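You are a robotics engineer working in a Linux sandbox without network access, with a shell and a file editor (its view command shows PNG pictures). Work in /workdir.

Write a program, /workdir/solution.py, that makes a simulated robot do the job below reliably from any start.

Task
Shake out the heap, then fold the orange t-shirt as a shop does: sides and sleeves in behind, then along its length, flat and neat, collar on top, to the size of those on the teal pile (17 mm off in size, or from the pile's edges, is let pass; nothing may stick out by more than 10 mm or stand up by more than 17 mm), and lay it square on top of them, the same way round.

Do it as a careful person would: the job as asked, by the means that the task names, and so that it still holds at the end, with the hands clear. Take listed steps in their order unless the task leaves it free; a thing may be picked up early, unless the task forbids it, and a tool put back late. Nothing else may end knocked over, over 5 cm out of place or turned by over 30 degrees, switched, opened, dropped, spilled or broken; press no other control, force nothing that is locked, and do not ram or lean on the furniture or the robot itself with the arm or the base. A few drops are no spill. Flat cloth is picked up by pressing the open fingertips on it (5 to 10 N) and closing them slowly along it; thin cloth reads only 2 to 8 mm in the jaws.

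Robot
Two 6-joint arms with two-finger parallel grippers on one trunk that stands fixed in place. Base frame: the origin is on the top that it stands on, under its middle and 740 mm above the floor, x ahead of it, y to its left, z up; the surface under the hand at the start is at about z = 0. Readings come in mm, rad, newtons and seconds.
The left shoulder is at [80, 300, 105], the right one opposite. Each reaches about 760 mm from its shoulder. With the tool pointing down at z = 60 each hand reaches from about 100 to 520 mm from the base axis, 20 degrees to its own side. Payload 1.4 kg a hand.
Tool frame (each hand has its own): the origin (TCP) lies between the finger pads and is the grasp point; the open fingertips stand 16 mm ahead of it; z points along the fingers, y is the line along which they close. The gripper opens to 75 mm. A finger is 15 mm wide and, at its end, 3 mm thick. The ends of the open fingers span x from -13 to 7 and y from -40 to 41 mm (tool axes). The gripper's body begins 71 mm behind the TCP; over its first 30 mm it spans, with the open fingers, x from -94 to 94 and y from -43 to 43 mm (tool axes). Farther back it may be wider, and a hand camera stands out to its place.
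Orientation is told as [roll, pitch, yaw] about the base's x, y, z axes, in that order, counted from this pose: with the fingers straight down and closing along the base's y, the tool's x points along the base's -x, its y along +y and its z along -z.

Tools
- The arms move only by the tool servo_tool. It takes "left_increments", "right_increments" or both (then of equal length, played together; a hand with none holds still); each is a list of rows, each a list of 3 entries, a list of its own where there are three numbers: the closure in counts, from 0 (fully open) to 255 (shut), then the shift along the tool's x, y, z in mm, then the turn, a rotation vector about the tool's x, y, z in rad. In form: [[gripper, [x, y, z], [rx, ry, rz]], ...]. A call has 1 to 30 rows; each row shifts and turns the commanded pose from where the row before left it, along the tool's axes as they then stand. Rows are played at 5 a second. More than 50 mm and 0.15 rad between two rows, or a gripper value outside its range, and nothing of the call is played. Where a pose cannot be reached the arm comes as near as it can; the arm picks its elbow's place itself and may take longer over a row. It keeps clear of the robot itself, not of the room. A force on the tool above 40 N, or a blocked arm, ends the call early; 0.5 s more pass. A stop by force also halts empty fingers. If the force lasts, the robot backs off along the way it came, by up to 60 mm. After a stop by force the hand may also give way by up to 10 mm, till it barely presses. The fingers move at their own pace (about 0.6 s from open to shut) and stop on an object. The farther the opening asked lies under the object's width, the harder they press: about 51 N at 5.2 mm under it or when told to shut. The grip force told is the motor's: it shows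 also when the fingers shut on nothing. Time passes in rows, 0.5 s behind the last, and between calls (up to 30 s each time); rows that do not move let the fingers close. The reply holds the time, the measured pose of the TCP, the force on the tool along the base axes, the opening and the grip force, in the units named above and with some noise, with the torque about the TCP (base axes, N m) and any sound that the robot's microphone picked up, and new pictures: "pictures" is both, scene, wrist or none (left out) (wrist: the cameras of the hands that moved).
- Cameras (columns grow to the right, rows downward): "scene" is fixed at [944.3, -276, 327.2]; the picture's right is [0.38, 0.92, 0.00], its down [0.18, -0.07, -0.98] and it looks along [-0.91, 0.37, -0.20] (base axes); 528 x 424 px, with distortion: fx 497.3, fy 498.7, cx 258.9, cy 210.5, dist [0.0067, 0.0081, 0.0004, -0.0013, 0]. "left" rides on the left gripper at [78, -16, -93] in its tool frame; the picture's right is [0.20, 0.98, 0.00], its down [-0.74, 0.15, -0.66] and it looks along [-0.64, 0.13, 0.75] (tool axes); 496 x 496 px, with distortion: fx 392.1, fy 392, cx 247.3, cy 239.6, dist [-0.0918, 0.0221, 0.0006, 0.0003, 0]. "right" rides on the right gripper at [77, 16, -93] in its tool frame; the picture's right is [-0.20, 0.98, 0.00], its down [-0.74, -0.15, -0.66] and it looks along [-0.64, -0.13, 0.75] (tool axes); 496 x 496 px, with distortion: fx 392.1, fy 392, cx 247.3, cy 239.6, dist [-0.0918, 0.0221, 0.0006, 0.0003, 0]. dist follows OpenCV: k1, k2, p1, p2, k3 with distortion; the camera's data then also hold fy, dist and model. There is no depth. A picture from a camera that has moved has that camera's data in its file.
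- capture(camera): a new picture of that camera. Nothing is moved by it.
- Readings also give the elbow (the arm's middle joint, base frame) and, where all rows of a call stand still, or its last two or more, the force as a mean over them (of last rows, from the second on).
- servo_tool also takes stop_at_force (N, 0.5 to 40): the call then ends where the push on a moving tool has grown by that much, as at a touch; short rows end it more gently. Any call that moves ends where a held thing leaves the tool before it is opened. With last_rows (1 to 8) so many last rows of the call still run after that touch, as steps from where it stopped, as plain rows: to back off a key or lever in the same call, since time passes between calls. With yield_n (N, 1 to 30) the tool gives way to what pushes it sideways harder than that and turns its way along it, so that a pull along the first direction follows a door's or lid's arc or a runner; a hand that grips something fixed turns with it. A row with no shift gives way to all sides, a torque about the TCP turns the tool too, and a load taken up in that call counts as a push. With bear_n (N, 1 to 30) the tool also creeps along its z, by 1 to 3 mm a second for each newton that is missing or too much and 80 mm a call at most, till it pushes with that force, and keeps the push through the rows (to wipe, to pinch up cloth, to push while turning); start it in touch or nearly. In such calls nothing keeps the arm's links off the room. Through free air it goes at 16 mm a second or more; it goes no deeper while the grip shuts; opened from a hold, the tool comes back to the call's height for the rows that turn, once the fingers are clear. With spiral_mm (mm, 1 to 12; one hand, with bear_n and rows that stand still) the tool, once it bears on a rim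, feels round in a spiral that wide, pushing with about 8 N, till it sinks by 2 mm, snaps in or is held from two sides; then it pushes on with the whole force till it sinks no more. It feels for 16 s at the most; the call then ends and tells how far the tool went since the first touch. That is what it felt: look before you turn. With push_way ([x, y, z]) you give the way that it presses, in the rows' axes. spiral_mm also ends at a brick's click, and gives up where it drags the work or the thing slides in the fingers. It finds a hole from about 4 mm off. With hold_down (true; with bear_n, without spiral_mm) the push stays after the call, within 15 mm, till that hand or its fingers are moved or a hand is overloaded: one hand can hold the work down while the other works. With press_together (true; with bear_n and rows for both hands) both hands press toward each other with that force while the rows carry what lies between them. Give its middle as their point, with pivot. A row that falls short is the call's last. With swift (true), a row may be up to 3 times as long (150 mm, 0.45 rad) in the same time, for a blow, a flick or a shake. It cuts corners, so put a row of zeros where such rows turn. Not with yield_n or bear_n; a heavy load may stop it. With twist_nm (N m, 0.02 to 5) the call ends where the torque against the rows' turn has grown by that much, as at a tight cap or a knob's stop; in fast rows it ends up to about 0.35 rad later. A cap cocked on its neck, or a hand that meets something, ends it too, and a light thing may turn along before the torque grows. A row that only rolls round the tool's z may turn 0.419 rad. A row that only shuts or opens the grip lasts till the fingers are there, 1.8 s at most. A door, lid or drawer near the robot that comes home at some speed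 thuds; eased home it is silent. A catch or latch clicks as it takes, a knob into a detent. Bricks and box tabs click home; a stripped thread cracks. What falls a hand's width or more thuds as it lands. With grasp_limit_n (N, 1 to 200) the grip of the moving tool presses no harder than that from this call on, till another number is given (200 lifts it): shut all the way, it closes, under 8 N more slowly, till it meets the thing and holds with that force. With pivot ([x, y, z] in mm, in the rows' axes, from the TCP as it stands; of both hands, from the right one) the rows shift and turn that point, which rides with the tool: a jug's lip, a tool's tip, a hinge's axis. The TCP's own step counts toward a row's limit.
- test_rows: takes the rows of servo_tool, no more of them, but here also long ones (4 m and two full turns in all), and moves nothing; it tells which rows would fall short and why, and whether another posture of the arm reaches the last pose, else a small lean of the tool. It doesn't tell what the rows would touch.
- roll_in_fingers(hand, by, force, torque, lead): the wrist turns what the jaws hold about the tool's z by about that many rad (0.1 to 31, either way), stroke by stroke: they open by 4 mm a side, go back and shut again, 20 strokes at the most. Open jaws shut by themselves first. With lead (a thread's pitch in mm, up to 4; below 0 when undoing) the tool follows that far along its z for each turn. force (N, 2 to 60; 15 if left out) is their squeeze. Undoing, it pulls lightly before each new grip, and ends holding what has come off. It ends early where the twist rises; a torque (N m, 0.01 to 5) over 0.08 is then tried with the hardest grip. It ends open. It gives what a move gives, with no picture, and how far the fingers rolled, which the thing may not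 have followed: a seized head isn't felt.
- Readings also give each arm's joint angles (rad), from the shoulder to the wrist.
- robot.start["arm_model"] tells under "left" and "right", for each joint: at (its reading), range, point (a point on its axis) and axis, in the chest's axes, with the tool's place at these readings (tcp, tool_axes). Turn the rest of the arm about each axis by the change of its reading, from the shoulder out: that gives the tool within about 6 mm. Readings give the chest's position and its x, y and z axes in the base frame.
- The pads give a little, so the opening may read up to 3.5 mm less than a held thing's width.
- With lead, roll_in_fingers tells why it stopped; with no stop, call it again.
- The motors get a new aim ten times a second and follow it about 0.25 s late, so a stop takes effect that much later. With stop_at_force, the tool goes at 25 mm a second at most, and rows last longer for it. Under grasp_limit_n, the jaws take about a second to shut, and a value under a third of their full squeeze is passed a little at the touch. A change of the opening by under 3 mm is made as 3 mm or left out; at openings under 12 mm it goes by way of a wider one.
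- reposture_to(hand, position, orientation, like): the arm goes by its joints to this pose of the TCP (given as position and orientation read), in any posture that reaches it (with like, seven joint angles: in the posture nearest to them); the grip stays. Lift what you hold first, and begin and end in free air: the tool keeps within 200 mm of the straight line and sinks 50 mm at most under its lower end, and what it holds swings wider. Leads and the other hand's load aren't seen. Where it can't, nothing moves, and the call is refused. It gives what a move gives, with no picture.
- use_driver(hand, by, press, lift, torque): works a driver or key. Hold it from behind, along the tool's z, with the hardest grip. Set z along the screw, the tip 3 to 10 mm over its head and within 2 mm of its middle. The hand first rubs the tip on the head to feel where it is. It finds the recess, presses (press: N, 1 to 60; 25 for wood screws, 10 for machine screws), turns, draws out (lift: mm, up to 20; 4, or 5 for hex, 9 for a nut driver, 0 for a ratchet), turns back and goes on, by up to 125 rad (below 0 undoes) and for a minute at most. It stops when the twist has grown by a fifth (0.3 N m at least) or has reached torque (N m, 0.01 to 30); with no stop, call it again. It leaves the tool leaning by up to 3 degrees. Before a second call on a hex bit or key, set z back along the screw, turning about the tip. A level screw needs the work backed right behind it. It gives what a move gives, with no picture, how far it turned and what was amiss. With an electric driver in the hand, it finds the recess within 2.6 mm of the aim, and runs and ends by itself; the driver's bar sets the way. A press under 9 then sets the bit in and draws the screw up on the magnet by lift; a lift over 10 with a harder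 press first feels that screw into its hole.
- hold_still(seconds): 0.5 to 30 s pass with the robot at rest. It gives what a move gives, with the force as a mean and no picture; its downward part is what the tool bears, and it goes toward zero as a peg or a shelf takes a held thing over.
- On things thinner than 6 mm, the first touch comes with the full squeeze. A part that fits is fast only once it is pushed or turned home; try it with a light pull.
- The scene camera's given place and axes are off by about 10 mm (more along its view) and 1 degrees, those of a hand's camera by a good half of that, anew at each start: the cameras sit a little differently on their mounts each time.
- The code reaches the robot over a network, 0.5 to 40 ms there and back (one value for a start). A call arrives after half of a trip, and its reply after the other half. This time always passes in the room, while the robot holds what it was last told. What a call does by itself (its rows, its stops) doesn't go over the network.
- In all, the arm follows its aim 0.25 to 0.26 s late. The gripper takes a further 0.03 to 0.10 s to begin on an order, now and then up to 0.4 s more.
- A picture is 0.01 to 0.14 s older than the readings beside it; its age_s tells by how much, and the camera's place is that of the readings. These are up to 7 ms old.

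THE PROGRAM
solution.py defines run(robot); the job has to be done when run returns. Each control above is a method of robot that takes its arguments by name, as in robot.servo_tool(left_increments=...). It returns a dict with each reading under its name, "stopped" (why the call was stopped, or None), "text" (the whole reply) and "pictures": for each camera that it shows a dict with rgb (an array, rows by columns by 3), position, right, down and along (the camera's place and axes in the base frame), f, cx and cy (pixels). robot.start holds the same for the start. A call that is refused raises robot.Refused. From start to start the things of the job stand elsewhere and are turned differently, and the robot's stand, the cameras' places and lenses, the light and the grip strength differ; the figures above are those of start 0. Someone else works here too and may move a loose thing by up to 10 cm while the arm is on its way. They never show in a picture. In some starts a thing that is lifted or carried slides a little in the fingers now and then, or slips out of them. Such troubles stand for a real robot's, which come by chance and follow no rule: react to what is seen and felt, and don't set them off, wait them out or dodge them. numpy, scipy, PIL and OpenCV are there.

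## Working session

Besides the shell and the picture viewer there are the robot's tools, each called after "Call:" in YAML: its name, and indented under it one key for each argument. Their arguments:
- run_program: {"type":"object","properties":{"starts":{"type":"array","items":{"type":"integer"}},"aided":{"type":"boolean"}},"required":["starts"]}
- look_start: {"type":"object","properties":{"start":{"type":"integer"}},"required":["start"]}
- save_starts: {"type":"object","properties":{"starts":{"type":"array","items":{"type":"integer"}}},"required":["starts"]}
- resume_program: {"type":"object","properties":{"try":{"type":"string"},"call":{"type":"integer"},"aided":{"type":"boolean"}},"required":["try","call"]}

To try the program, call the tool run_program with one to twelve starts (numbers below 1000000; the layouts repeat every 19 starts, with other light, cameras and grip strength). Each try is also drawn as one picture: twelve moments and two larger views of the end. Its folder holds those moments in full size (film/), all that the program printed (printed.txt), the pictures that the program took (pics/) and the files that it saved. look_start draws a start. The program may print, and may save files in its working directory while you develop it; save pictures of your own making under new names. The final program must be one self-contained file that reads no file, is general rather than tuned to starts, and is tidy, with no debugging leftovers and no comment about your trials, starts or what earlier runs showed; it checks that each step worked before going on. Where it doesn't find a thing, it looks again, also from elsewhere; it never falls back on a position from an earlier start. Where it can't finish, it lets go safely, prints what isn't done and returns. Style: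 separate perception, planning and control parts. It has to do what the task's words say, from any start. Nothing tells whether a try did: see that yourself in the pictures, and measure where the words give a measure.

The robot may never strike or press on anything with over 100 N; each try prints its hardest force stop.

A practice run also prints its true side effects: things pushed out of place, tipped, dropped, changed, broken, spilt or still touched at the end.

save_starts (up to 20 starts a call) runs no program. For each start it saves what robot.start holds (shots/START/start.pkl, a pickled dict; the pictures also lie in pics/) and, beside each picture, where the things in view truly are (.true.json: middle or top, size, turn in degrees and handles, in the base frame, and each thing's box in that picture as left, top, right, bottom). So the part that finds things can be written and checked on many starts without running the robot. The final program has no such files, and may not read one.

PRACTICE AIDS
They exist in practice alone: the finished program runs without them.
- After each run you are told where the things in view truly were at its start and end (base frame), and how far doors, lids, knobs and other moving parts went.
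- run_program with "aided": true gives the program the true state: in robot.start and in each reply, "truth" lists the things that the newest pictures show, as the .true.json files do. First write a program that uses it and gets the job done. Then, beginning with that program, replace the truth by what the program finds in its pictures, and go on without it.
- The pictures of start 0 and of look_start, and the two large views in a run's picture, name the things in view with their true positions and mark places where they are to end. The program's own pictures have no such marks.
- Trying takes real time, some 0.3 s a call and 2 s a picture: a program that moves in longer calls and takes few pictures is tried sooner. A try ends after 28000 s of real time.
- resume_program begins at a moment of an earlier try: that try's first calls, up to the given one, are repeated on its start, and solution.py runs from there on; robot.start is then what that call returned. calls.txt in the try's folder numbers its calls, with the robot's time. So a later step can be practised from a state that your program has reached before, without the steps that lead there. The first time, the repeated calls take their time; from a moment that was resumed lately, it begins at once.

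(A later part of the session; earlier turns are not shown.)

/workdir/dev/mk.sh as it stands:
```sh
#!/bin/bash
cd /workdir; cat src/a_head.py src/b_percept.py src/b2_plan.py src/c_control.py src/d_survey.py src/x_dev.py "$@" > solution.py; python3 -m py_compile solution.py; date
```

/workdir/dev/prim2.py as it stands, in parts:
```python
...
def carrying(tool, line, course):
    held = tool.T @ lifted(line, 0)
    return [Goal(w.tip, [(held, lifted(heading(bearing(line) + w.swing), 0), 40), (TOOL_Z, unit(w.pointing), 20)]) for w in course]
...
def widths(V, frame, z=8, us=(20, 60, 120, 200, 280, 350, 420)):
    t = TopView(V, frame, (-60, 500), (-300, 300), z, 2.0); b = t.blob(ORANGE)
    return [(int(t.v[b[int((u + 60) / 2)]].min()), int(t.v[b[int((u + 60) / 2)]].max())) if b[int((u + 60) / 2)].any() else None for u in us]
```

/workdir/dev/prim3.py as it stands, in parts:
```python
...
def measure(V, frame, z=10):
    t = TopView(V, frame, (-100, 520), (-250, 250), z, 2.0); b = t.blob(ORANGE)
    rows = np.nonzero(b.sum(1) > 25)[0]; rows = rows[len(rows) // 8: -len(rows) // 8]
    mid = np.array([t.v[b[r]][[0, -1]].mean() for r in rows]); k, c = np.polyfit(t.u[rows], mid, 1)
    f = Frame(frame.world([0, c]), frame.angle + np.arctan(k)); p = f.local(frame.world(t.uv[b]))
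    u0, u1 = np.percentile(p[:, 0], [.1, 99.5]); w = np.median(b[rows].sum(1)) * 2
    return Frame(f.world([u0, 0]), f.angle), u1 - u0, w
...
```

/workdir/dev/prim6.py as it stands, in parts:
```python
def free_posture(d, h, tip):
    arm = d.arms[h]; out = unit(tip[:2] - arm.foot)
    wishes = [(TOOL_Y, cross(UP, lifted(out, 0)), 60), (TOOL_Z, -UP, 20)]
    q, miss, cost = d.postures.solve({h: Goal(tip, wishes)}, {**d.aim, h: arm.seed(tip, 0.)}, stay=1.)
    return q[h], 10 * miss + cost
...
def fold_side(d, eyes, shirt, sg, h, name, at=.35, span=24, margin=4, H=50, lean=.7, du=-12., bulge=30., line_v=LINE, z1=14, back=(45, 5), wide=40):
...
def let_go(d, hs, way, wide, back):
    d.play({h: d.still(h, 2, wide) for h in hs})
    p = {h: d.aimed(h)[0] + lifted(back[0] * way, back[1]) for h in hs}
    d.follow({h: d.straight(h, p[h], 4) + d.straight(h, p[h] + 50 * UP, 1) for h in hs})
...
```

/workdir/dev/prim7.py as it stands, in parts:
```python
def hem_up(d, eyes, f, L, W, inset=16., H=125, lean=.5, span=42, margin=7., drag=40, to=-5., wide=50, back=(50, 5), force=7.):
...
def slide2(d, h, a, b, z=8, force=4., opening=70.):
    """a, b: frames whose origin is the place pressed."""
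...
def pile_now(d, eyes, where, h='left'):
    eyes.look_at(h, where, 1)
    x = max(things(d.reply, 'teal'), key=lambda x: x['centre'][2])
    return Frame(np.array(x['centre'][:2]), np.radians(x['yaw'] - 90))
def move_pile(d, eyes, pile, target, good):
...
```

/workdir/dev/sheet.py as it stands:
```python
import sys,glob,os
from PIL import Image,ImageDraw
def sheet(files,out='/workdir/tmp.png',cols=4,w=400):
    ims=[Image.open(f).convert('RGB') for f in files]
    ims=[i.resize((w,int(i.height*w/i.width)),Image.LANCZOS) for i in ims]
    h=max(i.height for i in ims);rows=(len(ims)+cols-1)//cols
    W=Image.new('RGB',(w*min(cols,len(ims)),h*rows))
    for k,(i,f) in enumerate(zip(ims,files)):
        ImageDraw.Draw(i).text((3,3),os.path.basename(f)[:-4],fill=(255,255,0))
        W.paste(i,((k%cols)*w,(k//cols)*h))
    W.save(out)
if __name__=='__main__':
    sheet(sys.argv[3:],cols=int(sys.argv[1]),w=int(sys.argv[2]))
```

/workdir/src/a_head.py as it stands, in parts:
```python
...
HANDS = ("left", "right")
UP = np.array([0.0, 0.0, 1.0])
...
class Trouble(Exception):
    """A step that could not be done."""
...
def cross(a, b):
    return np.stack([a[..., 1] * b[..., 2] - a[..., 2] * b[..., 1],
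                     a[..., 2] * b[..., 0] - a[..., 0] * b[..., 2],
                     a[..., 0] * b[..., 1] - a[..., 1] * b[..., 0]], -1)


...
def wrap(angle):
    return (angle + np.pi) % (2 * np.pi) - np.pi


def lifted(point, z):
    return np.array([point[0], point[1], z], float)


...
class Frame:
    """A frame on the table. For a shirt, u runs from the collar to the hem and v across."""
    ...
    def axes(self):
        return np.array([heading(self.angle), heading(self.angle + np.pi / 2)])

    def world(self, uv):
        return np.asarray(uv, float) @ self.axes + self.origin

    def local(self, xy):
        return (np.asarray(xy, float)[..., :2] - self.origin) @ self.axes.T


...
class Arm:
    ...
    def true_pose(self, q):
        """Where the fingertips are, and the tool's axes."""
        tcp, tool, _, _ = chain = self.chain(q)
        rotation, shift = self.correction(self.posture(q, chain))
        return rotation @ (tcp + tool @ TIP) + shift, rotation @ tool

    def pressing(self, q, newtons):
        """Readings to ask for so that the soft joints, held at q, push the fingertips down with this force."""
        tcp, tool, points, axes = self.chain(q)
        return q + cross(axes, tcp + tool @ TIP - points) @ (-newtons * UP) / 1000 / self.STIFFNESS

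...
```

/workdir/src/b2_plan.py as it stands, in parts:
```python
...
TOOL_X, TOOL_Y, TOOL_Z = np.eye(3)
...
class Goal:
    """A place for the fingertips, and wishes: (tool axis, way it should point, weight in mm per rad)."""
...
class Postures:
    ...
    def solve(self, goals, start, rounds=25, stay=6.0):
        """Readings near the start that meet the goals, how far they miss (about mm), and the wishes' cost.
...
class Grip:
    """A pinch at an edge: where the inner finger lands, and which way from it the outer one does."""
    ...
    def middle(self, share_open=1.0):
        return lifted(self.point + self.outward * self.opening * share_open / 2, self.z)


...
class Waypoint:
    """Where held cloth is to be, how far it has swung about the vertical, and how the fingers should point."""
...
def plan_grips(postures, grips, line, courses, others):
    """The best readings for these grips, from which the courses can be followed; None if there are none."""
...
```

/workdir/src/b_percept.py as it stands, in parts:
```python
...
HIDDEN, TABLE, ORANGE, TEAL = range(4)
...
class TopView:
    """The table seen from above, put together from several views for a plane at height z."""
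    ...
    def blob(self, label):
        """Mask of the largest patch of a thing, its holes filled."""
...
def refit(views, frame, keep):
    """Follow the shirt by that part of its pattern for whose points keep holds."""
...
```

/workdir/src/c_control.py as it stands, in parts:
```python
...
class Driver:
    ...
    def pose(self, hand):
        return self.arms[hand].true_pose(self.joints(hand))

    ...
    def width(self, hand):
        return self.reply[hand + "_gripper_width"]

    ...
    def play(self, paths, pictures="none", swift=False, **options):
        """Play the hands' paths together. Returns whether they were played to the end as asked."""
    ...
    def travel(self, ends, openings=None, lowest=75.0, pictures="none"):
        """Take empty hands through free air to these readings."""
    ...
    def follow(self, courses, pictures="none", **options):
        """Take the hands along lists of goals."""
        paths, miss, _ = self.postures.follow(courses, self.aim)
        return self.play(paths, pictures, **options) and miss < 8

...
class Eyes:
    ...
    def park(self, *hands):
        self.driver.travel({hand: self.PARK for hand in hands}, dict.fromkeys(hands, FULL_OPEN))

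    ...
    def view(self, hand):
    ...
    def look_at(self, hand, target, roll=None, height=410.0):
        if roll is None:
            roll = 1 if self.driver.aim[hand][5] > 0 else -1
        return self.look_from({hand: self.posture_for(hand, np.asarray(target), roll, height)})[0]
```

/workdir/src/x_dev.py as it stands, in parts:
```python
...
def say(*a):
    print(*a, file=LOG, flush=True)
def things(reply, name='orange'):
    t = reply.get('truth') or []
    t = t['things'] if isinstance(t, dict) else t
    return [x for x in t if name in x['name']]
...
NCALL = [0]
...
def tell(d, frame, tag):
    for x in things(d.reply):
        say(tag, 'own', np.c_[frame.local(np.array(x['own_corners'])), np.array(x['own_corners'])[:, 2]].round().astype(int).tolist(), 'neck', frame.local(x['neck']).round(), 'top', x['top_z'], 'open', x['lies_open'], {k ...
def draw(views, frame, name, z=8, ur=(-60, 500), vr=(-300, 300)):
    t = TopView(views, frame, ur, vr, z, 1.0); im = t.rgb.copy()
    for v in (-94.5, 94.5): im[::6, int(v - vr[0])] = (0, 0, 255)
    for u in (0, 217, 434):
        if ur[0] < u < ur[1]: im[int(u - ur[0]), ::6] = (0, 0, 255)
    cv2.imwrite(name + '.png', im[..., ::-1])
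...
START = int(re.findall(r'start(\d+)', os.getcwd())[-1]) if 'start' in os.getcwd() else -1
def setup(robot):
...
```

View /workdir/tmp.png

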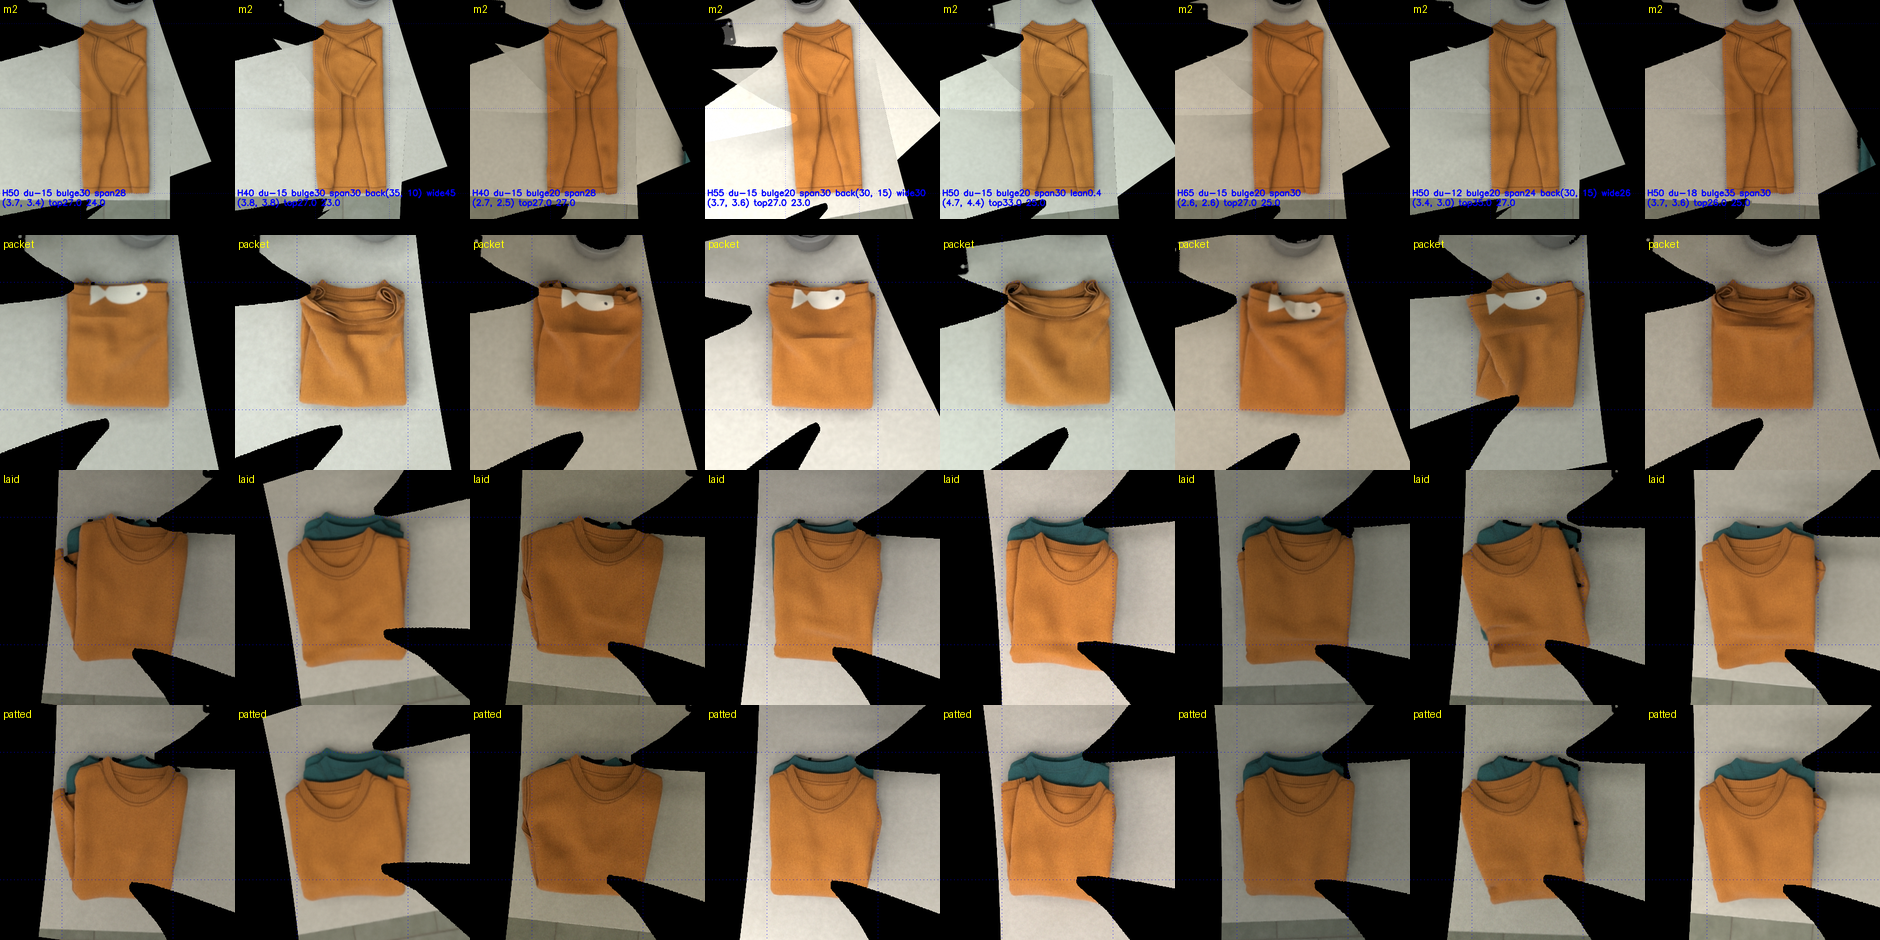

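View /workdir/runs/021_start12/film.png

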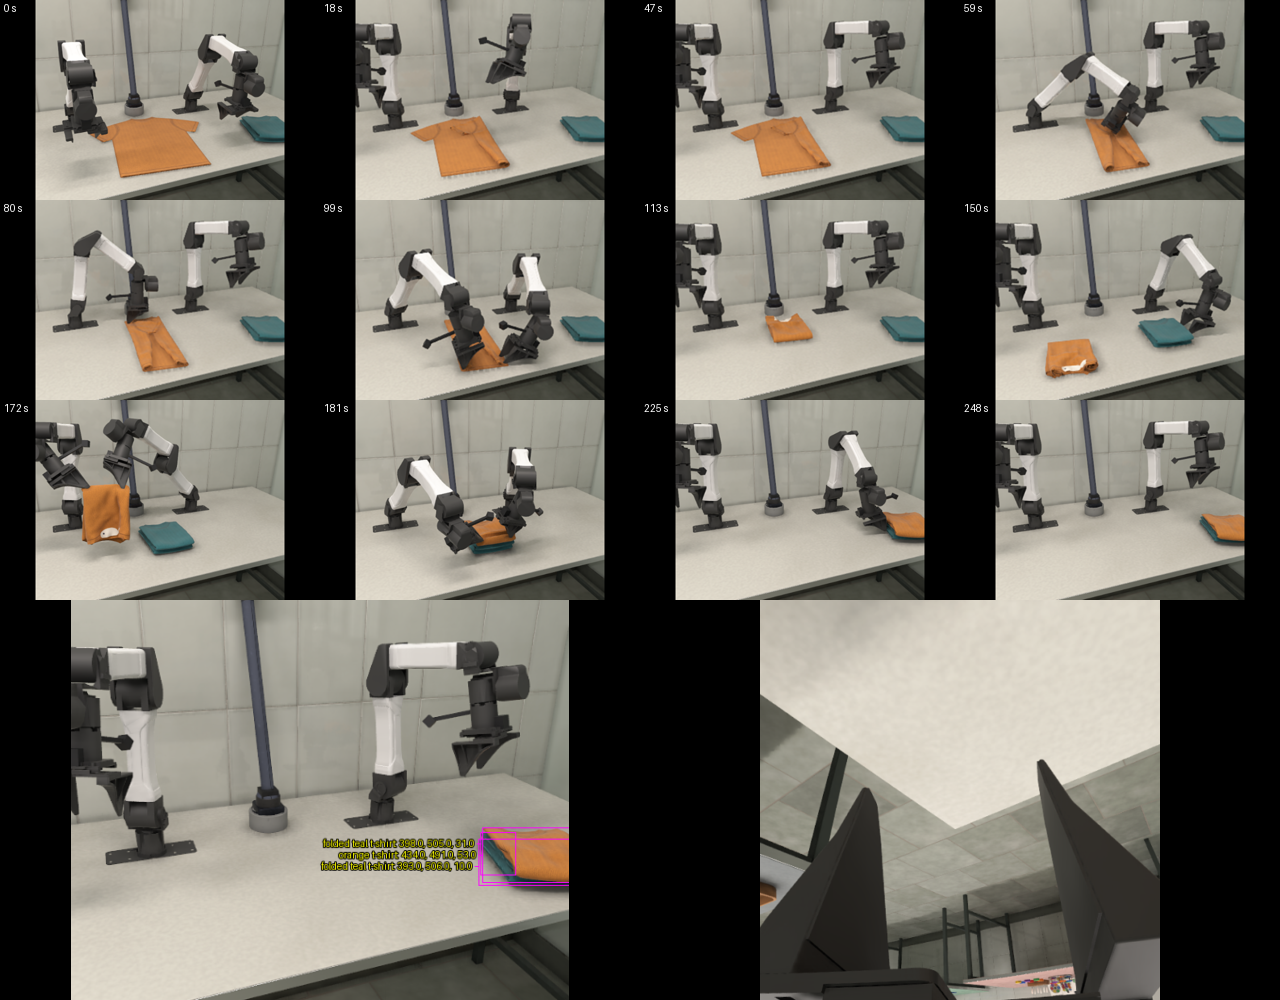

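```bash
cd /workdir && for s in 2 4 5 12 13 17 21 24; do echo == $s; grep -E 'landed|shift|RESULT (strip|packet|turned)' runs/021_start$s/log.txt | tail -9 | cut -c1-170; done; grep -n "" runs/021_start12/calls.txt | sed -n 1,200p | cut -c1-100 | awk 'NR%6==0' | head -30
```

```text
== 2
RESULT strip 434.85971103651553 168.0 hem -85.0 82.0
   landed left out -2.6 side 2.1 tipz 5.9 level 0.003
   landed right out 0.5 side -4.0 tipz 3.5 level -0.002
   shift {'left': array([ 9.8, -1.5]), 'right': array([5.1, 2.4])} miss 0.027981153445253537 True [7.1, 7.5]
RESULT packet [7.1, 7.5] 209.8109581897898 170.0 top 37.0
RESULT turned [-13.6  15.4] -0.06784044693955948 211.179879527548 170.0
   landed left out 1.2 side 2.1 tipz 8.6 level 0.006
   landed right out -3.2 side 2.5 tipz 10.0 level -0.017
   shift {'left': array([-3.6, -1.1]), 'right': array([-5.4,  2.2])} miss 0.011168214889533352 True [8.2, 8.5]
== 4
RESULT strip 435.8970355644225 176.0 hem -86.0 88.0
   landed left out -1.5 side 3.9 tipz 2.8 level -0.003
   landed right out -1.4 side -0.1 tipz 6.1 level -0.001
   shift {'left': array([ 8.5, -2.9]), 'right': array([10.5,  0.8])} miss 0.013810047491562394 True [6.7, 7.2]
RESULT packet [6.7, 7.2] 208.8030481920747 174.0 top 46.0
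RESULT turned [3.7 8.8] -0.06405166545107654 202.6297887751828 174.0
   landed left out -0.2 side -2.6 tipz 7.3 level 0.005
   landed right out -1.8 side 1.1 tipz 10.4 level -0.011
   shift {'left': array([-4.1, -3.2]), 'right': array([-0.4,  1.8])} miss 0.025807673338193785 True [7.0, 8.1]
== 5
RESULT strip 436.8012512001968 180.0 hem -92.0 87.0
   landed left out -2.2 side 4.0 tipz 2.8 level -0.017
   landed right out -2.8 side -2.9 tipz 2.7 level -0.006
   shift {'left': array([ 6.8, -2.2]), 'right': array([10.9,  0.8])} miss 0.13492407895779696 True [5.0, 5.5]
RESULT packet [5.0, 5.5] 216.72941472300295 184.0 top 42.0
RESULT turned [-9.8 18.6] -0.08833914480520955 221.43585825094172 186.0
   landed left out 1.1 side -2.7 tipz 6.4 level 0.005
   landed right out -1.9 side 1.6 tipz 10.6 level -0.016
   shift {'left': array([-8.1, -1.5]), 'right': array([-2.4,  0.8])} miss 0.0173006356280483 True [7.6, 5.9]
== 12
RESULT strip 431.57852626939797 170.0 hem -87.0 81.0
   landed left out -1.7 side 2.8 tipz 4.7 level 0.002
   landed right out -6.2 side -3.1 tipz 1.7 level 0.021
   shift {'left': array([ 3.2, -2. ]), 'right': array([ 5.8, -0.3])} miss 0.007276036315524175 True [6.5, 4.8]
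RESULT packet [6.5, 4.8] 213.0088230164404 170.0 top 41.0
RESULT turned [-10.3  20.9] -0.11256979590589689 214.0617167184881 172.0
   landed left out 0.3 side -0.5 tipz 7.1 level 0.009
   landed right out -2.7 side -0.5 tipz 11.3 level 0.01
   shift {'left': array([-4.9,  0.8]), 'right': array([-7. ,  3.5])} miss 0.031866376427818206 True [6.1, 3.6]
== 13
RESULT strip 435.93608729714856 176.0 hem -92.0 89.0
   landed left out -3.1 side 4.0 tipz 0.7 level 0.006
   landed right out -2.0 side -4.8 tipz 2.8 level -0.0
   shift {'left': array([ 9.1, -1.3]), 'right': array([12.3, -0.4])} miss 0.04976574650388731 True [8.2, 6.6]
RESULT packet [8.2, 6.6] 207.29329319494926 176.0 top 53.0
RESULT turned [-11.4  17. ] -0.06686485347374793 216.03176752242877 180.0
   landed left out -1.4 side -1.1 tipz 6.5 level 0.003
   landed right out -2.3 side 0.8 tipz 9.1 level -0.02
   shift {'left': array([-6.9,  0.4]), 'right': array([-2.4,  3.8])} miss 0.033466135914940943 True [8.0, 8.3]
== 17
RESULT strip 436.3301040435154 176.0 hem -83.0 85.0
   landed left out -0.7 side 2.8 tipz 2.8 level -0.004
   landed right out -5.4 side -3.7 tipz 3.2 level 0.018
   shift {'left': array([ 5. , -0.8]), 'right': array([5.7, 0. ])} miss 0.012233936723240656 True [5.3, 5.9]
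RESULT packet [5.3, 5.9] 223.45796536776646 178.0 top 44.0
RESULT turned [-0.2 17.7] -0.09410917068505054 219.77523375877286 182.0
   landed left out -2.2 side -2.4 tipz 7.5 level 0.009
   landed right out -0.2 side 1.2 tipz 10.0 level -0.012
   shift {'left': array([-7.9, -2.1]), 'right': array([-4.3,  2.2])} miss 0.029846796434733164 True [8.6, 8.6]
== 21
RESULT strip 436.2235170251802 170.0 hem -85.0 86.0
   landed left out -1.1 side 3.2 tipz 5.1 level -0.005
   landed right out -2.5 side -1.4 tipz 5.0 level 0.005
   shift {'left': array([ 8.7, -2.1]), 'right': array([5.8, 1.6])} miss 0.009497810653568552 True [8.6, 5.3]
RESULT packet [8.6, 5.3] 210.52050569338985 170.0 top 50.0
RESULT turned [29.8 31.7] -0.27389737498105005 198.24090688783022 182.0
   landed left out 0.4 side 2.1 tipz 16.5 level 0.012
   landed right out -16.4 side -18.6 tipz 7.9 level -0.012
   shift {'left': array([-4.3,  1.4]), 'right': array([-19.4, -16.1])} miss 0.016022944507832173 False [4.6, 7.8]
== 24
RESULT strip 436.8751228218328 170.0 hem -86.0 85.0
   landed left out -3.2 side 3.3 tipz 2.4 level -0.01
   landed right out -2.0 side -2.6 tipz 2.9 level 0.006
   shift {'left': array([ 6.6, -0.8]), 'right': array([8.9, 0.9])} miss 0.010684822687514051 True [6.7, 7.6]
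RESULT packet [6.7, 7.6] 214.18264565825407 172.0 top 40.0
RESULT turned [-11.5  15.1] -0.08814466055437986 216.51664117585432 174.0
   landed left out 1.2 side -2.0 tipz 7.7 level 0.002
   landed right out -1.8 side 1.9 tipz 8.6 level -0.021
   shift {'left': array([-5.8, -1.9]), 'right': array([-1.4,  2. ])} miss 0.0050752179287248895 True [8.2, 7.9]
6:6 12.2 s servo_tool
12:12 27.6 s servo_tool
18:18 47.3 s capture
24:24 59.1 s servo_tool
30:30 80.4 s servo_tool
36:36 96.5 s servo_tool
42:42 108.6 s servo_tool
48:48 125.8 s servo_tool
54:54 141.5 s servo_tool
60:60 160.2 s servo_tool
66:66 175.5 s servo_tool
72:72 189.1 s servo_tool
78:78 212.2 s servo_tool
84:84 234.4 s servo_tool
90:90 245.8 s servo_tool
```

```bash
cd /workdir && cat > dev/prim8.py <<'EOF'
def tilted(d, h, g, q, tilt):
    tool = d.arms[h].true_pose(q[h])[1]; s = np.sign(tool[:2, 1] @ g.outward)
    return [(TOOL_Y, s * lifted(g.outward * np.cos(tilt), -np.sin(tilt)), 200), (TOOL_Z, tool[:, 2], 20)]
def grab2(d, eyes, grips, line, courses, force=7., tilt=.2, lead=8., rows=8):
    cost, q = plan_grips(d.postures, grips, line, courses, d.aim); say('plan cost', cost)
    if q is None: raise Trouble('no plan')
    P = d.postures; wishes = {h: tilted(d, h, g, q, tilt) for h, g in grips.items()}
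    a, _, _ = P.solve({h: Goal(g.middle() + 75 * UP, wishes[h]) for h, g in grips.items()}, {**d.aim, **q})
    d.travel({h: a[h] for h in grips}, {h: g.opening for h, g in grips.items()}, lowest=90)
    ok = d.follow({h: [Goal(g.middle() + z * UP, wishes[h], g.opening) for z in (55, 40, 28, 22)] for h, g in grips.items()})
    fix = {h: 0.7 * (g.middle() - d.pose(h)[0]) * [1, 1, 0] for h, g in grips.items()}
    shares = np.r_[1, np.linspace(1, 0, rows + 1)[1:], 0]
    paths, miss, _ = P.follow({h: [Goal(g.middle(s) + fix[h] - lifted(g.outward * lead * (s < 1), 0), wishes[h], g.opening * s) for s in shares] for h, g in grips.items()}, d.aim)
    press = {h: [(d.arms[h].pressing(x, force), w) for x, w in paths[h]] for h in grips}
    ok &= d.play({h: [((paths[h][0][0] + d.aim[h]) / 2, paths[h][0][1])] + paths[h][:1] + press[h][:1] * 2 for h in grips}, 'both')
    landed = {}
    for h, g in grips.items():
        tip, tool = d.pose(h); landed[h] = tip[:2] - g.outward * d.width(h) / 2; e = landed[h] - g.point
        say('   landed', h, 'out', round(e @ g.outward, 1), 'side', round(cross(lifted(g.outward, 0), lifted(e, 0))[2], 1), 'tipz', round(tip[2], 1), 'level', round(tool[2, 1], 3))
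    ok &= d.play({h: press[h][1:] for h in grips}, 'both')
    shift = {h: d.pose(h)[0][:2] - landed[h] for h in grips}
    say('   shift', shift, 'miss', miss, ok, [d.width(h) for h in grips])
    return landed, shift
def transfer2(d, eyes, f, L, W, pile, inset=18., span=40, margin=6, edge=12., us=255., close=226., power=1.6, back=(40, 5), lean=.6, tilt=.2, force=8., wide=45, zend=60):
    """f: u from the neck points to the closed end; pile: u from its collar edge."""
    side = dict(zip(HANDS, (1, -1))); v = W / 2 - inset
    grips = {h: Grip(f.world([edge - margin + span, -sg * v]), -f.axes[0], span, 4) for h, sg in side.items()}
    sw = wrap(pile.angle - f.angle - np.pi); hang = L - (edge - margin + span); H = 42 + hang + 35; ue = close - hang
    def course(h, start, k):
        y = side[h] * (v + 1); a, b = f.world([110, 0]), pile.world([us, 0])
        out = [Waypoint(np.r_[start + (f.world([110, -y]) - start) * t, 8 + (H - 8) * t]) for t in np.linspace(0, 1, k + 1)[1:]]
        out += [Waypoint(lifted(Frame(a + t * (b - a), pile.angle - sw * (1 - t)).world([0, y]), H), sw * t) for t in np.linspace(0, 1, k + 1)[1:]]
        z0 = 42 + hang
        out += [Waypoint(lifted(pile.world([us, y]), H + t * (z0 - H)), sw) for t in np.linspace(0, 1, k // 3 + 1)[1:]]
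        for t in np.linspace(0, np.pi / 2, 5 * k // 3 + 1)[1:]:
            s, c = np.sin(t), np.cos(t); r = (s ** power + abs(c) ** power) ** (-1 / power)
            out.append(Waypoint(lifted(pile.world([us + (ue - us) * s * r, y]), zend + (z0 - zend) * c * r), sw, lifted(np.tan(lean * s) * pile.axes[0], -1)))
        return out
    grab2(d, eyes, grips, f.axes[1], {h: course(h, g.point, 3) for h, g in grips.items()}, force, tilt); tell(d, f, 'open pinched')
    C = {h: carrying(d.pose(h)[1], f.axes[1], course(h, d.pose(h)[0][:2], 12)) for h in HANDS}
    for a, b in ((0, 12), (12, 28), (28, 38), (38, 48)):
        d.follow({h: C[h][a:b] for h in HANDS}, 'both'); tell(d, pile, 'carry%d tips %s' % (b, [np.r_[pile.local(d.pose(h)[0]), d.pose(h)[0][2]].round() for h in HANDS]))
        say('      neck z', [x['neck'][2] for x in things(d.reply)], [x['centre'] for x in things(d.reply)], [d.width(h) for h in HANDS])
    let_go(d, list(HANDS), -pile.axes[0], wide, back)
    eyes.park(*HANDS)
def pat2(d, eyes, points, z=3., high=45., force=6., opening=20., hands=HANDS):
    costs = {h: sum(min(free_posture(d, h, lifted(p, z))[1], 100) for p in points) for h in hands}
    h = min(costs, key=costs.get); path = []
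    for p in points:
        low, cost = free_posture(d, h, lifted(p, z))
        if cost > 40: say('   skip pat', p, cost); continue
        tool = d.arms[h].true_pose(low)[1]; wishes = [(TOOL_Y, tool[:, 1], 60), (TOOL_Z, tool[:, 2], 20)]
        near, mid, top = (d.postures.solve({h: Goal(lifted(p, z + k), wishes)}, {h: low})[0][h] for k in (6, high * .45, high))
        press = d.arms[h].pressing(low, force)
        path += [(q, opening) for q in (top, top, mid, near, press, press, mid, top)]
    d.travel({h: path[0][0]}, {h: opening}, lowest=z + high + 25)
    d.play({h: path})
    return h
EOF
cat > dev/e17.py <<'EOF'
def first_part(d, eyes, shirt, P):
    for sg in (1, -1):
        h, name = HANDS[sg < 0], 'm%d' % (1 + (sg < 0))
        w = fold_side(d, eyes, shirt, sg, h, name, line_v=90., at=.25, z1=14 if sg > 0 else 22, H=50, du=-15, bulge=20, span=29, back=(30, 15), wide=34)
        keep = (lambda uv: uv[:, 1] < 50) if sg > 0 else (lambda uv: np.abs(uv[:, 1]) < 58)
        V = [eyes.look_at(h, shirt.world([u, 20 * sg]), 1) for u in (110, 340)]
        shirt = refit(V, shirt, keep); x = things(d.reply)[0]
        W = [k[sg > 0] for k in widths(V, shirt)]
        line = np.polyfit((20, 60, 120, 200, 280, 350, 420), W, 1)
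        pts = [[u, np.polyval(line, u) - 12 * sg] for u in np.linspace(415, 30, 8)] + [[100, 15 * sg], [120, -35 * sg], [160, -5 * sg]]
        pat2(d, eyes, [shirt.world(p) for p in pts], hands=[h], high=45 if sg > 0 else 55)
        V = [eyes.look_at(h, shirt.world([u, 0]), 1) for u in (110, 340)]; eyes.park(h)
        shirt = refit(V, shirt, keep)
        draw(V, shirt, name); y = things(d.robot.capture(camera='scene'))[0]
        say('RESULT', START, name, w, x['top_z'], y['top_z'], W, [k[sg > 0] for k in widths(V, shirt)])
    f, L, W = measure(V, shirt, 6); t = TopView(V, f, (L - 40, L - 15), (-150, 150), 5, 1.); c = t.v[t.blob(ORANGE).mean(0) > .5]
    say('RESULT strip', L, W, 'hem', c[0], c[-1]); f = Frame(f.origin, f.angle + (c[0] + c[-1]) / 2 / L)
    w = hem_up(d, eyes, f, L, c[-1] - c[0], **P['hem'])
    V = [eyes.look_at('right', f.world([150, 0]), 1)]; f, L, W = measure(V, f, 12); draw(V, f, 'packet', 15, (-80, 320), (-200, 200)); say('RESULT packet', w, L, W, 'top', things(d.reply)[0]['top_z'])
    tell(d, f, 'RESULT packet')
    goal = Frame(np.array([300., -140]), f.angle + wrap(np.pi + .3 - f.angle - .5) + .5)
    slide2(d, 'right', Frame(f.world([L / 2, 0]), f.angle), goal)
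    eyes.park('right')
    home = pile_now(d, eyes, np.array([330., 400]))
    pile = move_pile(d, eyes, home, Frame(np.array([315., 100]), np.clip(home.angle, -.3, .1)), 25); eyes.park(*HANDS)
    say('STAGE2 at call', NCALL[0])
def second_part(d, eyes, P):
    f = Frame(np.array([300., -140]), np.pi + .2); f = Frame(f.world([-110, 0]), f.angle)
    V = [eyes.look_at('right', f.world([110, 0]), 1)]; eyes.park('right'); f, L, W = measure(V, f, 12); f, L, W = measure(V, f, 12); draw(V, f, 'turned', 15, (-80, 320), (-200, 200)); say('RESULT turned', f.origin, f.angle, L, W); tell(d, f, 'RESULT turned')
    t = TopView(V, f, (-30, 80), (-110, 110), 8, 1.); b = t.blob(ORANGE)
    edge = np.mean([t.u[np.nonzero(b[:, np.abs(t.v - s * (W / 2 - 18)) < 6].mean(1) > .5)[0][0]] for s in (1, -1)]); say('edge', edge)
    pile = pile_now(d, eyes, np.array([315., 100])); eyes.park('left')
    collar = Frame(pile.world([-114.5, 0]), pile.angle)
    transfer2(d, eyes, f, L, W, collar, edge=edge, **P['lay'])
    V = [eyes.look_at('left', pile.origin, 1)]; draw(V, collar, 'laid', 55, (-80, 320), (-200, 200)); tell(d, collar, 'RESULT laid')
    pat2(d, eyes, [collar.world([u, v]) for u, vs in ((205, (-70, 70)), (130, (70, -70)), (45, (-70, 0, 70))) for v in vs], z=52, high=60, hands=['left'])
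    pile = pile_now(d, eyes, pile.origin); draw([eyes.view('left')], collar, 'patted', 55, (-80, 320), (-200, 200)); tell(d, collar, 'RESULT patted')
    eyes.park(*HANDS)
def run(robot):
    d, eyes, shirt = setup(robot)
    P = {2: dict(hem=dict(to=12, span=40, drag=50), lay=dict()),
         5: dict(hem=dict(to=12, span=36, drag=60), lay=dict(span=32, tilt=.25)),
         12: dict(hem=dict(to=5, span=40, inset=12, drag=50), lay=dict(span=48, tilt=.18)),
         17: dict(hem=dict(to=18, span=40, inset=12, drag=55), lay=dict(span=40, tilt=.4))}[START]
    if robot.start['clock'] == 0: first_part(d, eyes, shirt, P)
    second_part(d, eyes, P)
EOF
dev/mk.sh dev/prim2.py dev/prim3.py dev/prim6.py dev/prim7.py dev/prim8.py dev/e17.py
```

```text
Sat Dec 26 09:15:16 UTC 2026
```

Call:
run_program:
  starts: [2,5,12,17]
  aided: true

```text
start 2: the program ran to its end; ended at 240 s after 88 calls; force stops 0; side effects: tee pile was pushed out of place; picture: runs/022_start2/film.png
truly, at the start (base frame, mm): orange t-shirt middle [288.0, -26.0, 2.0], its own corners (two of the hem, then the upper outer ends) [[514.0, 147.0, 2.0], [524.0, -186.0, 2.0], [181.0, -282.0, 3.0], [166.0, 223.0, 3.0]], the middle of its top edge [85.0, -32.0, 2.0], 100% lying open; folded teal t-shirt middle [337.0, 416.0, 31.0], turned 76.0 degrees; folded teal t-shirt middle [328.0, 416.0, 10.0], turned 73.0 degrees
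truly, at the end (base frame, mm): orange t-shirt middle [373.0, 14.0, 36.0], its own corners (two of the hem, then the upper outer ends) [[228.0, 71.0, 48.0], [294.0, 174.0, 47.0], [418.0, -91.0, 4.0], [359.0, -26.0, 7.0]], the middle of its top edge [421.0, -96.0, 2.0], 32% lying open; folded teal t-shirt middle [317.0, 103.0, 31.0], turned 75.0 degrees; folded teal t-shirt middle [304.0, 106.0, 10.0], turned 75.0 degrees

start 5: the program ran to its end; ended at 233 s after 87 calls; force stops 0; side effects: tee pile was pushed out of place; picture: runs/022_start5/film.png
truly, at the start (base frame, mm): orange t-shirt middle [277.0, 8.0, 2.0], its own corners (two of the hem, then the upper outer ends) [[502.0, 183.0, 2.0], [514.0, -150.0, 2.0], [171.0, -249.0, 3.0], [153.0, 256.0, 3.0]], the middle of its top edge [74.0, 0.0, 2.0], 100% lying open; folded teal t-shirt middle [352.0, 366.0, 31.0], turned 92.0 degrees; folded teal t-shirt middle [342.0, 361.0, 10.0], turned 90.0 degrees
truly, at the end (base frame, mm): orange t-shirt middle [388.0, 11.0, 36.0], its own corners (two of the hem, then the upper outer ends) [[244.0, 31.0, 49.0], [294.0, 145.0, 51.0], [420.0, -75.0, 3.0], [368.0, -24.0, 11.0]], the middle of its top edge [440.0, -87.0, 1.0], 32% lying open; folded teal t-shirt middle [324.0, 100.0, 31.0], turned 92.0 degrees; folded teal t-shirt middle [317.0, 99.0, 10.0], turned 93.0 degrees

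start 12: the program ran to its end; ended at 232 s after 83 calls; force stops 0; side effects: tee pile was pushed out of place; picture: runs/022_start12/film.png
truly, at the start (base frame, mm): orange t-shirt middle [294.0, -8.0, 2.0], its own corners (two of the hem, then the upper outer ends) [[543.0, 131.0, 2.0], [505.0, -200.0, 2.0], [152.0, -246.0, 3.0], [208.0, 255.0, 3.0]], the middle of its top edge [92.0, 14.0, 2.0], 100% lying open; folded teal t-shirt middle [400.0, 511.0, 31.0], turned 73.0 degrees; folded teal t-shirt middle [390.0, 510.0, 10.0], turned 71.0 degrees
truly, at the end (base frame, mm): orange t-shirt middle [327.0, 106.0, 55.0], its own corners (two of the hem, then the upper outer ends) [[220.0, 80.0, 47.0], [236.0, 153.0, 60.0], [308.0, 46.0, 52.0], [293.0, 107.0, 65.0]], the middle of its top edge [231.0, 125.0, 53.0], 24% lying open; folded teal t-shirt middle [300.0, 110.0, 31.0], turned 77.0 degrees; folded teal t-shirt middle [290.0, 115.0, 10.0], turned 77.0 degrees

start 17: the program ran to its end; ended at 238 s after 88 calls; force stops 0; side effects: tee pile was pushed out of place; picture: runs/022_start17/film.png
truly, at the start (base frame, mm): orange t-shirt middle [282.0, -1.0, 2.0], its own corners (two of the hem, then the upper outer ends) [[512.0, 167.0, 2.0], [515.0, -165.0, 2.0], [169.0, -254.0, 3.0], [165.0, 250.0, 3.0]], the middle of its top edge [79.0, -3.0, 2.0], 100% lying open; folded teal t-shirt middle [344.0, 417.0, 31.0], turned 72.0 degrees; folded teal t-shirt middle [335.0, 415.0, 10.0], turned 69.0 degrees
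truly, at the end (base frame, mm): orange t-shirt middle [382.0, 147.0, 55.0], its own corners (two of the hem, then the upper outer ends) [[238.0, 53.0, 49.0], [272.0, 146.0, 58.0], [386.0, 92.0, 75.0], [365.0, 183.0, 72.0]], the middle of its top edge [373.0, 234.0, 55.0], 30% lying open; folded teal t-shirt middle [328.0, 111.0, 31.0], turned 79.0 degrees; folded teal t-shirt middle [315.0, 117.0, 10.0], turned 79.0 degrees
```

```bash
cd /workdir && python3 dev/sheet.py 8 235 $(for n in m2 packet turned laid ; do for s in 2 5 12 17; do echo runs/022_start$s/$n.png; done; done) && for s in 2 5 12 17; do echo == $s; grep -v '^  \[' runs/022_start$s/log.txt | sed -n '/RESULT strip/,$p' | grep -v -E '^pile|push cost|expected' | cut -c1-200; done; ls runs/022_start12/pics | tail -30
```

```text
== 2
RESULT strip 434.0439764238132 170.0 hem -83.0 84.0
plan cost 36.65342999453743
   landed left out -1.1 side 2.7 tipz 5.3 level -0.006
   landed right out -1.2 side -0.0 tipz 4.8 level -0.002
   shift {'left': array([10.1, -2.3]), 'right': array([8.4, 1.6])} miss 0.0627310213106504 True [4.1, 3.7]
hem top own [[280, 67, 136], [285, -60, 137], [140, 74, 18], [134, -52, 9]] neck [57.  9.] top 159.0 open 0.3 {}
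hem over own [[117, 61, 24], [120, -55, 27], [139, 75, 8], [134, -52, 7]] neck [57.  9.] top 46.0 open 0.25 {}
RESULT packet [4.1, 3.7] 214.27324391130514 172.0 top 43.0
RESULT packet own [[19, 59, 26], [48, -64, 26], [94, 67, 11], [90, -60, 9]] neck [12.  0.] top 43.0 open 0.25 {}
slide cost 9.400238814108446
STAGE2 at call 66
RESULT turned [ 408.2 -112.8] 3.3492619234045025 212.10697523608172 172.0
RESULT turned own [[11, 56, 26], [37, -66, 26], [88, 64, 11], [84, -63, 8]] neck [ 8. -2.] top 40.0 open 0.25 {}
edge 3.0
plan cost 44.356284372259665
   landed left out 1.0 side 2.3 tipz 5.4 level -0.195
   landed right out 2.2 side -2.4 tipz 6.1 level -0.182
   shift {'left': array([ 3.5, -0.7]), 'right': array([2.1, 3.9])} miss 0.09730836746043679 True [4.4, 5.1]
open pinched own [[23, 58, 25], [38, -65, 8], [84, 64, 11], [82, -63, 8]] neck [ 9. -1.] top 39.0 open 0.25 {}
carry12 tips [array([ 109., -177.,  247.]), array([ 160., -304.,  247.])] own [[149, -294, 259], [108, -181, 231], [178, -291, 12], [132, -171, 8]] neck [ 225. -200.] top 267.0 open 0.21 {}
      neck z [2.0] [[290.0, -132.0, 72.0]] [4.4, 3.1]
carry28 tips [array([253.,  69., 223.]), array([257., -69., 209.])] own [[252, -60, 225], [249, 63, 208], [245, -171, 4], [179, -116, 10]] neck [ 249. -177.] top 233.0 open 0.23 {}
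      neck z [2.0] [[428.0, 13.0, 70.0]] [4.1, 3.1]
carry38 tips [array([123.,  69., 161.]), array([123., -68., 158.])] own [[112, -55, 164], [126, 64, 145], [245, -171, 4], [179, -116, 10]] neck [ 249. -177.] top 176.0 open 0.25 {}
      neck z [2.0] [[400.0, 19.0, 55.0]] [4.1, 2.7]
carry48 tips [array([52., 69., 62.]), array([ 50., -66.,  62.])] own [[39, -51, 63], [64, 61, 50], [245, -170, 4], [178, -115, 9]] neck [ 249. -174.] top 81.0 open 0.3 {}
      neck z [2.0] [[381.0, 20.0, 40.0]] [4.4, 2.7]
RESULT laid own [[24, -52, 48], [66, 63, 47], [241, -175, 4], [171, -122, 8]] neck [ 245. -179.] top 81.0 open 0.32 {}
RESULT patted own [[24, -52, 48], [69, 61, 47], [241, -175, 4], [171, -122, 7]] neck [ 245. -179.] top 79.0 open 0.32 {}
== 5
RESULT strip 438.1888040339523 188.0 hem -94.0 94.0
plan cost 27.16352179456559
   landed left out -1.5 side 1.2 tipz 3.0 level -0.009
   landed right out 1.2 side -0.8 tipz 5.1 level -0.006
   shift {'left': array([ 6.4, -1.1]), 'right': array([8., 1.])} miss 0.008856366762633567 True [6.5, 5.7]
hem top own [[293, 60, 142], [307, -72, 130], [152, 36, 14], [156, -65, 5]] neck [ 70. -17.] top 160.0 open 0.33 {}
hem over own [[123, 56, 29], [136, -72, 34], [150, 37, 9], [157, -65, 4]] neck [ 70. -17.] top 46.0 open 0.27 {}
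RESULT packet [6.5, 5.7] 220.3177135494518 190.0 top 41.0
RESULT packet own [[17, 68, 29], [20, -62, 31], [94, 43, 9], [98, -58, 5]] neck [13. -9.] top 41.0 open 0.27 {}
slide cost 16.111828593600336
STAGE2 at call 65
RESULT turned [ 410.6 -125. ] 3.2904777741396667 212.1871528322877 192.0
RESULT turned own [[5, 71, 26], [15, -61, 29], [86, 46, 10], [92, -57, 5]] neck [ 6. -7.] top 35.0 open 0.27 {}
edge 2.5
plan cost 35.85889524491975
   landed left out 0.7 side 1.8 tipz 3.8 level -0.242
   landed right out 2.5 side -1.0 tipz 5.9 level -0.235
   shift {'left': array([ 5.1, -1.3]), 'right': array([4.1, 2.4])} miss 0.011764574993638754 True [1.9, 3.6]
open pinched own [[19, 66, 22], [11, -59, 6], [81, 46, 10], [87, -57, 5]] neck [ 4. -7.] top 32.0 open 0.27 {}
carry12 tips [array([  73., -162.,  251.]), array([  94., -320.,  254.])] own [[88, -310, 262], [76, -191, 235], [114, -284, 10], [93, -182, 5]] neck [ 186. -221.] top 264.0 open 0.22 {}
      neck z [2.0] [[295.0, -145.0, 72.0]] [1.9, 3.4]
carry28 tips [array([252.,  78., 229.]), array([256., -82., 232.])] own [[250, -73, 243], [279, 36, 191], [204, -179, 3], [156, -125, 16]] neck [ 224. -191.] top 246.0 open 0.27 {}
      neck z [1.0] [[437.0, 14.0, 70.0]] [1.9, 3.6]
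carry38 tips [array([118.,  79., 167.]), array([119., -79., 167.])] own [[113, -72, 177], [156, 41, 136], [204, -179, 3], [155, -124, 15]] neck [ 224. -191.] top 179.0 open 0.26 {}
      neck z [1.0] [[406.0, 14.0, 54.0]] [1.9, 3.6]
carry48 tips [array([40., 79., 59.]), array([ 43., -79.,  63.])] own [[33, -72, 67], [83, 41, 59], [204, -177, 3], [153, -124, 12]] neck [ 224. -190.] top 101.0 open 0.31 {}
      neck z [2.0] [[385.0, 12.0, 40.0]] [1.9, 3.4]
RESULT laid own [[31, -66, 51], [86, 42, 48], [204, -177, 3], [154, -124, 12]] neck [ 224. -190.] top 90.0 open 0.32 {}
RESULT patted own [[32, -66, 49], [86, 46, 51], [204, -178, 3], [154, -125, 11]] neck [ 224. -191.] top 89.0 open 0.32 {}
== 12
RESULT strip 430.15578920555225 170.0 hem -87.0 84.0
plan cost 42.44978962495351
   landed left out -2.3 side 3.7 tipz 4.7 level -0.004
   landed right out -4.2 side -2.8 tipz 1.9 level 0.017
   shift {'left': array([ 4.3, -2.1]), 'right': array([ 5.2, -0.3])} miss 0.016361995080029407 True [6.6, 6.1]
hem top own [[275, 66, 138], [285, -55, 141], [127, 58, 14], [108, -1, 17]] neck [44. -3.] top 165.0 open 0.31 {}
hem over own [[114, 62, 26], [122, -56, 30], [127, 58, 8], [106, -1, 14]] neck [44. -3.] top 48.0 open 0.26 {}
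RESULT packet [6.6, 6.1] 222.96215007988874 172.0 top 50.0
RESULT packet own [[46, 63, 36], [73, -45, 37], [95, 59, 10], [74, 1, 15]] neck [11. -1.] top 50.0 open 0.26 {}
slide cost 18.175904950116625
STAGE2 at call 61
RESULT turned [ 417.4 -133.2] 3.2776345153789253 217.9907337819693 172.0
RESULT turned own [[33, 55, 33], [55, -36, 33], [89, 57, 11], [69, 4, 13]] neck [ 6. -1.] top 48.0 open 0.25 {}
edge 10.0
plan cost 35.620863746498
   landed left out 1.0 side 3.2 tipz 6.1 level -0.175
   landed right out 0.9 side -0.7 tipz 5.4 level 0.171
   shift {'left': array([ 6.7, -2.2]), 'right': array([3.5, 2.7])} miss 0.20383342871219012 True [6.1, 6.5]
open pinched own [[44, 53, 21], [47, -44, 33], [87, 56, 10], [67, 3, 14]] neck [23. -1.] top 52.0 open 0.22 {}
carry12 tips [array([ 153., -188.,  232.]), array([ 196., -317.,  239.])] own [[186, -304, 245], [137, -220, 236], [197, -314, 162], [183, -256, 187]] neck [ 187. -245.] top 254.0 open 0.08 {}
      neck z [239.0] [[306.0, -151.0, 146.0]] [3.7, 6.1]
carry28 tips [array([254.,  69., 212.]), array([263., -56., 217.])] own [[257, -45, 221], [229, 41, 215], [258, -56, 129], [268, -1, 159]] neck [280.   7.] top 231.0 open 0.08 {}
      neck z [213.0] [[439.0, 88.0, 123.0]] [3.7, 6.1]
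carry38 tips [array([128.,  69., 155.]), array([126., -69., 152.])] own [[123, -56, 158], [104, 40, 155], [165, -63, 80], [156, -6, 110]] neck [143.   1.] top 171.0 open 0.18 {}
      neck z [158.0] [[363.0, 99.0, 85.0]] [3.7, 5.3]
carry48 tips [array([63., 68., 63.]), array([ 60., -65.,  68.])] own [[59, -53, 71], [52, 30, 68], [136, -61, 53], [108, -3, 63]] neck [76.  2.] top 81.0 open 0.22 {}
      neck z [78.0] [[330.0, 108.0, 56.0]] [3.7, 5.3]
RESULT laid own [[40, -50, 58], [45, 26, 65], [133, -63, 54], [107, -7, 66]] neck [47. -4.] top 89.0 open 0.24 {}
RESULT patted own [[41, -47, 47], [41, 27, 60], [134, -62, 52], [107, -6, 65]] neck [42. -1.] top 77.0 open 0.24 {}
== 17
RESULT strip 433.9781693586959 188.0 hem -91.0 91.0
plan cost 33.307439334676985
   landed left out -2.1 side 4.2 tipz 1.3 level 0.005
   landed right out -3.5 side -2.5 tipz 3.3 level 0.009
   shift {'left': array([ 8.3, -0.7]), 'right': array([7.4, 0.3])} miss 0.004959199953052522 True [3.3, 5.6]
hem top own [[301, 72, 138], [298, -61, 143], [142, 48, 14], [140, -59, 7]] neck [58. -6.] top 166.0 open 0.33 {}
hem over own [[141, 68, 28], [136, -58, 34], [141, 49, 8], [140, -60, 4]] neck [58. -6.] top 50.0 open 0.28 {}
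RESULT packet [3.3, 5.6] 221.32867372595433 188.0 top 46.0
RESULT packet own [[36, 72, 36], [31, -52, 36], [96, 53, 11], [92, -56, 5]] neck [11. -2.] top 46.0 open 0.27 {}
slide cost 8.22115500518313
STAGE2 at call 66
RESULT turned [ 412.1 -123. ] 3.356271482336498 218.00861855694953 188.0
RESULT turned own [[27, 72, 35], [19, -54, 30], [90, 51, 11], [87, -58, 5]] neck [ 5. -2.] top 40.0 open 0.28 {}
edge 9.5
plan cost 36.942070229264935
   landed left out 1.1 side 2.2 tipz 9.0 level -0.375
   landed right out 1.5 side 1.3 tipz 8.5 level 0.335
   shift {'left': array([11.5, -1.5]), 'right': array([ 5.9, -0.2])} miss 0.4054071422017669 True [4.3, 4.3]
open pinched own [[33, 76, 13], [17, -46, 21], [87, 53, 11], [87, -56, 5]] neck [ 8. -4.] top 35.0 open 0.27 {}
carry12 tips [array([ 108., -188.,  245.]), array([ 168., -329.,  245.])] own [[166, -330, 247], [144, -211, 246], [196, -211, 113], [106, -185, 161]] neck [ 110. -152.] top 262.0 open 0.16 {}
      neck z [174.0] [[295.0, -107.0, 130.0]] [2.3, 4.0]
carry28 tips [array([252.,  77., 218.]), array([253., -76., 209.])] own [[250, -79, 212], [276, 41, 215], [318, 32, 82], [246, 85, 137]] neck [260. 113.] top 233.0 open 0.16 {}
      neck z [150.0] [[467.0, 131.0, 102.0]] [2.3, 4.0]
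carry38 tips [array([125.,  78., 161.]), array([122., -78., 156.])] own [[123, -78, 160], [143, 35, 165], [233, 5, 75], [173, 75, 98]] neck [167. 116.] top 176.0 open 0.22 {}
      neck z [103.0] [[415.0, 141.0, 77.0]] [2.3, 4.0]
carry48 tips [array([52., 78., 64.]), array([ 49., -77.,  64.])] own [[50, -75, 67], [54, 31, 66], [178, -7, 76], [124, 74, 69]] neck [120. 118.] top 104.0 open 0.26 {}
      neck z [54.0] [[376.0, 147.0, 61.0]] [2.3, 4.0]
RESULT laid own [[35, -74, 50], [53, 23, 59], [179, -8, 76], [131, 74, 75]] neck [128. 122.] top 96.0 open 0.29 {}
RESULT patted own [[36, -75, 49], [52, 22, 58], [174, -9, 75], [136, 77, 72]] neck [134. 128.] top 89.0 open 0.3 {}
090_scene.json
090_scene.png
091_left.json
091_left.png
091_right.json
091_right.png
091_scene.json
091_scene.png
092_left.json
092_left.png
092_right.json
092_right.png
092_scene.json
092_scene.png
093_left.json
093_left.png
093_right.json
093_right.png
093_scene.json
093_scene.png
094_left.json
094_left.png
094_right.json
094_right.png
094_scene.json
094_scene.png
098_left.json
098_left.png
105_left.json
105_left.png
```

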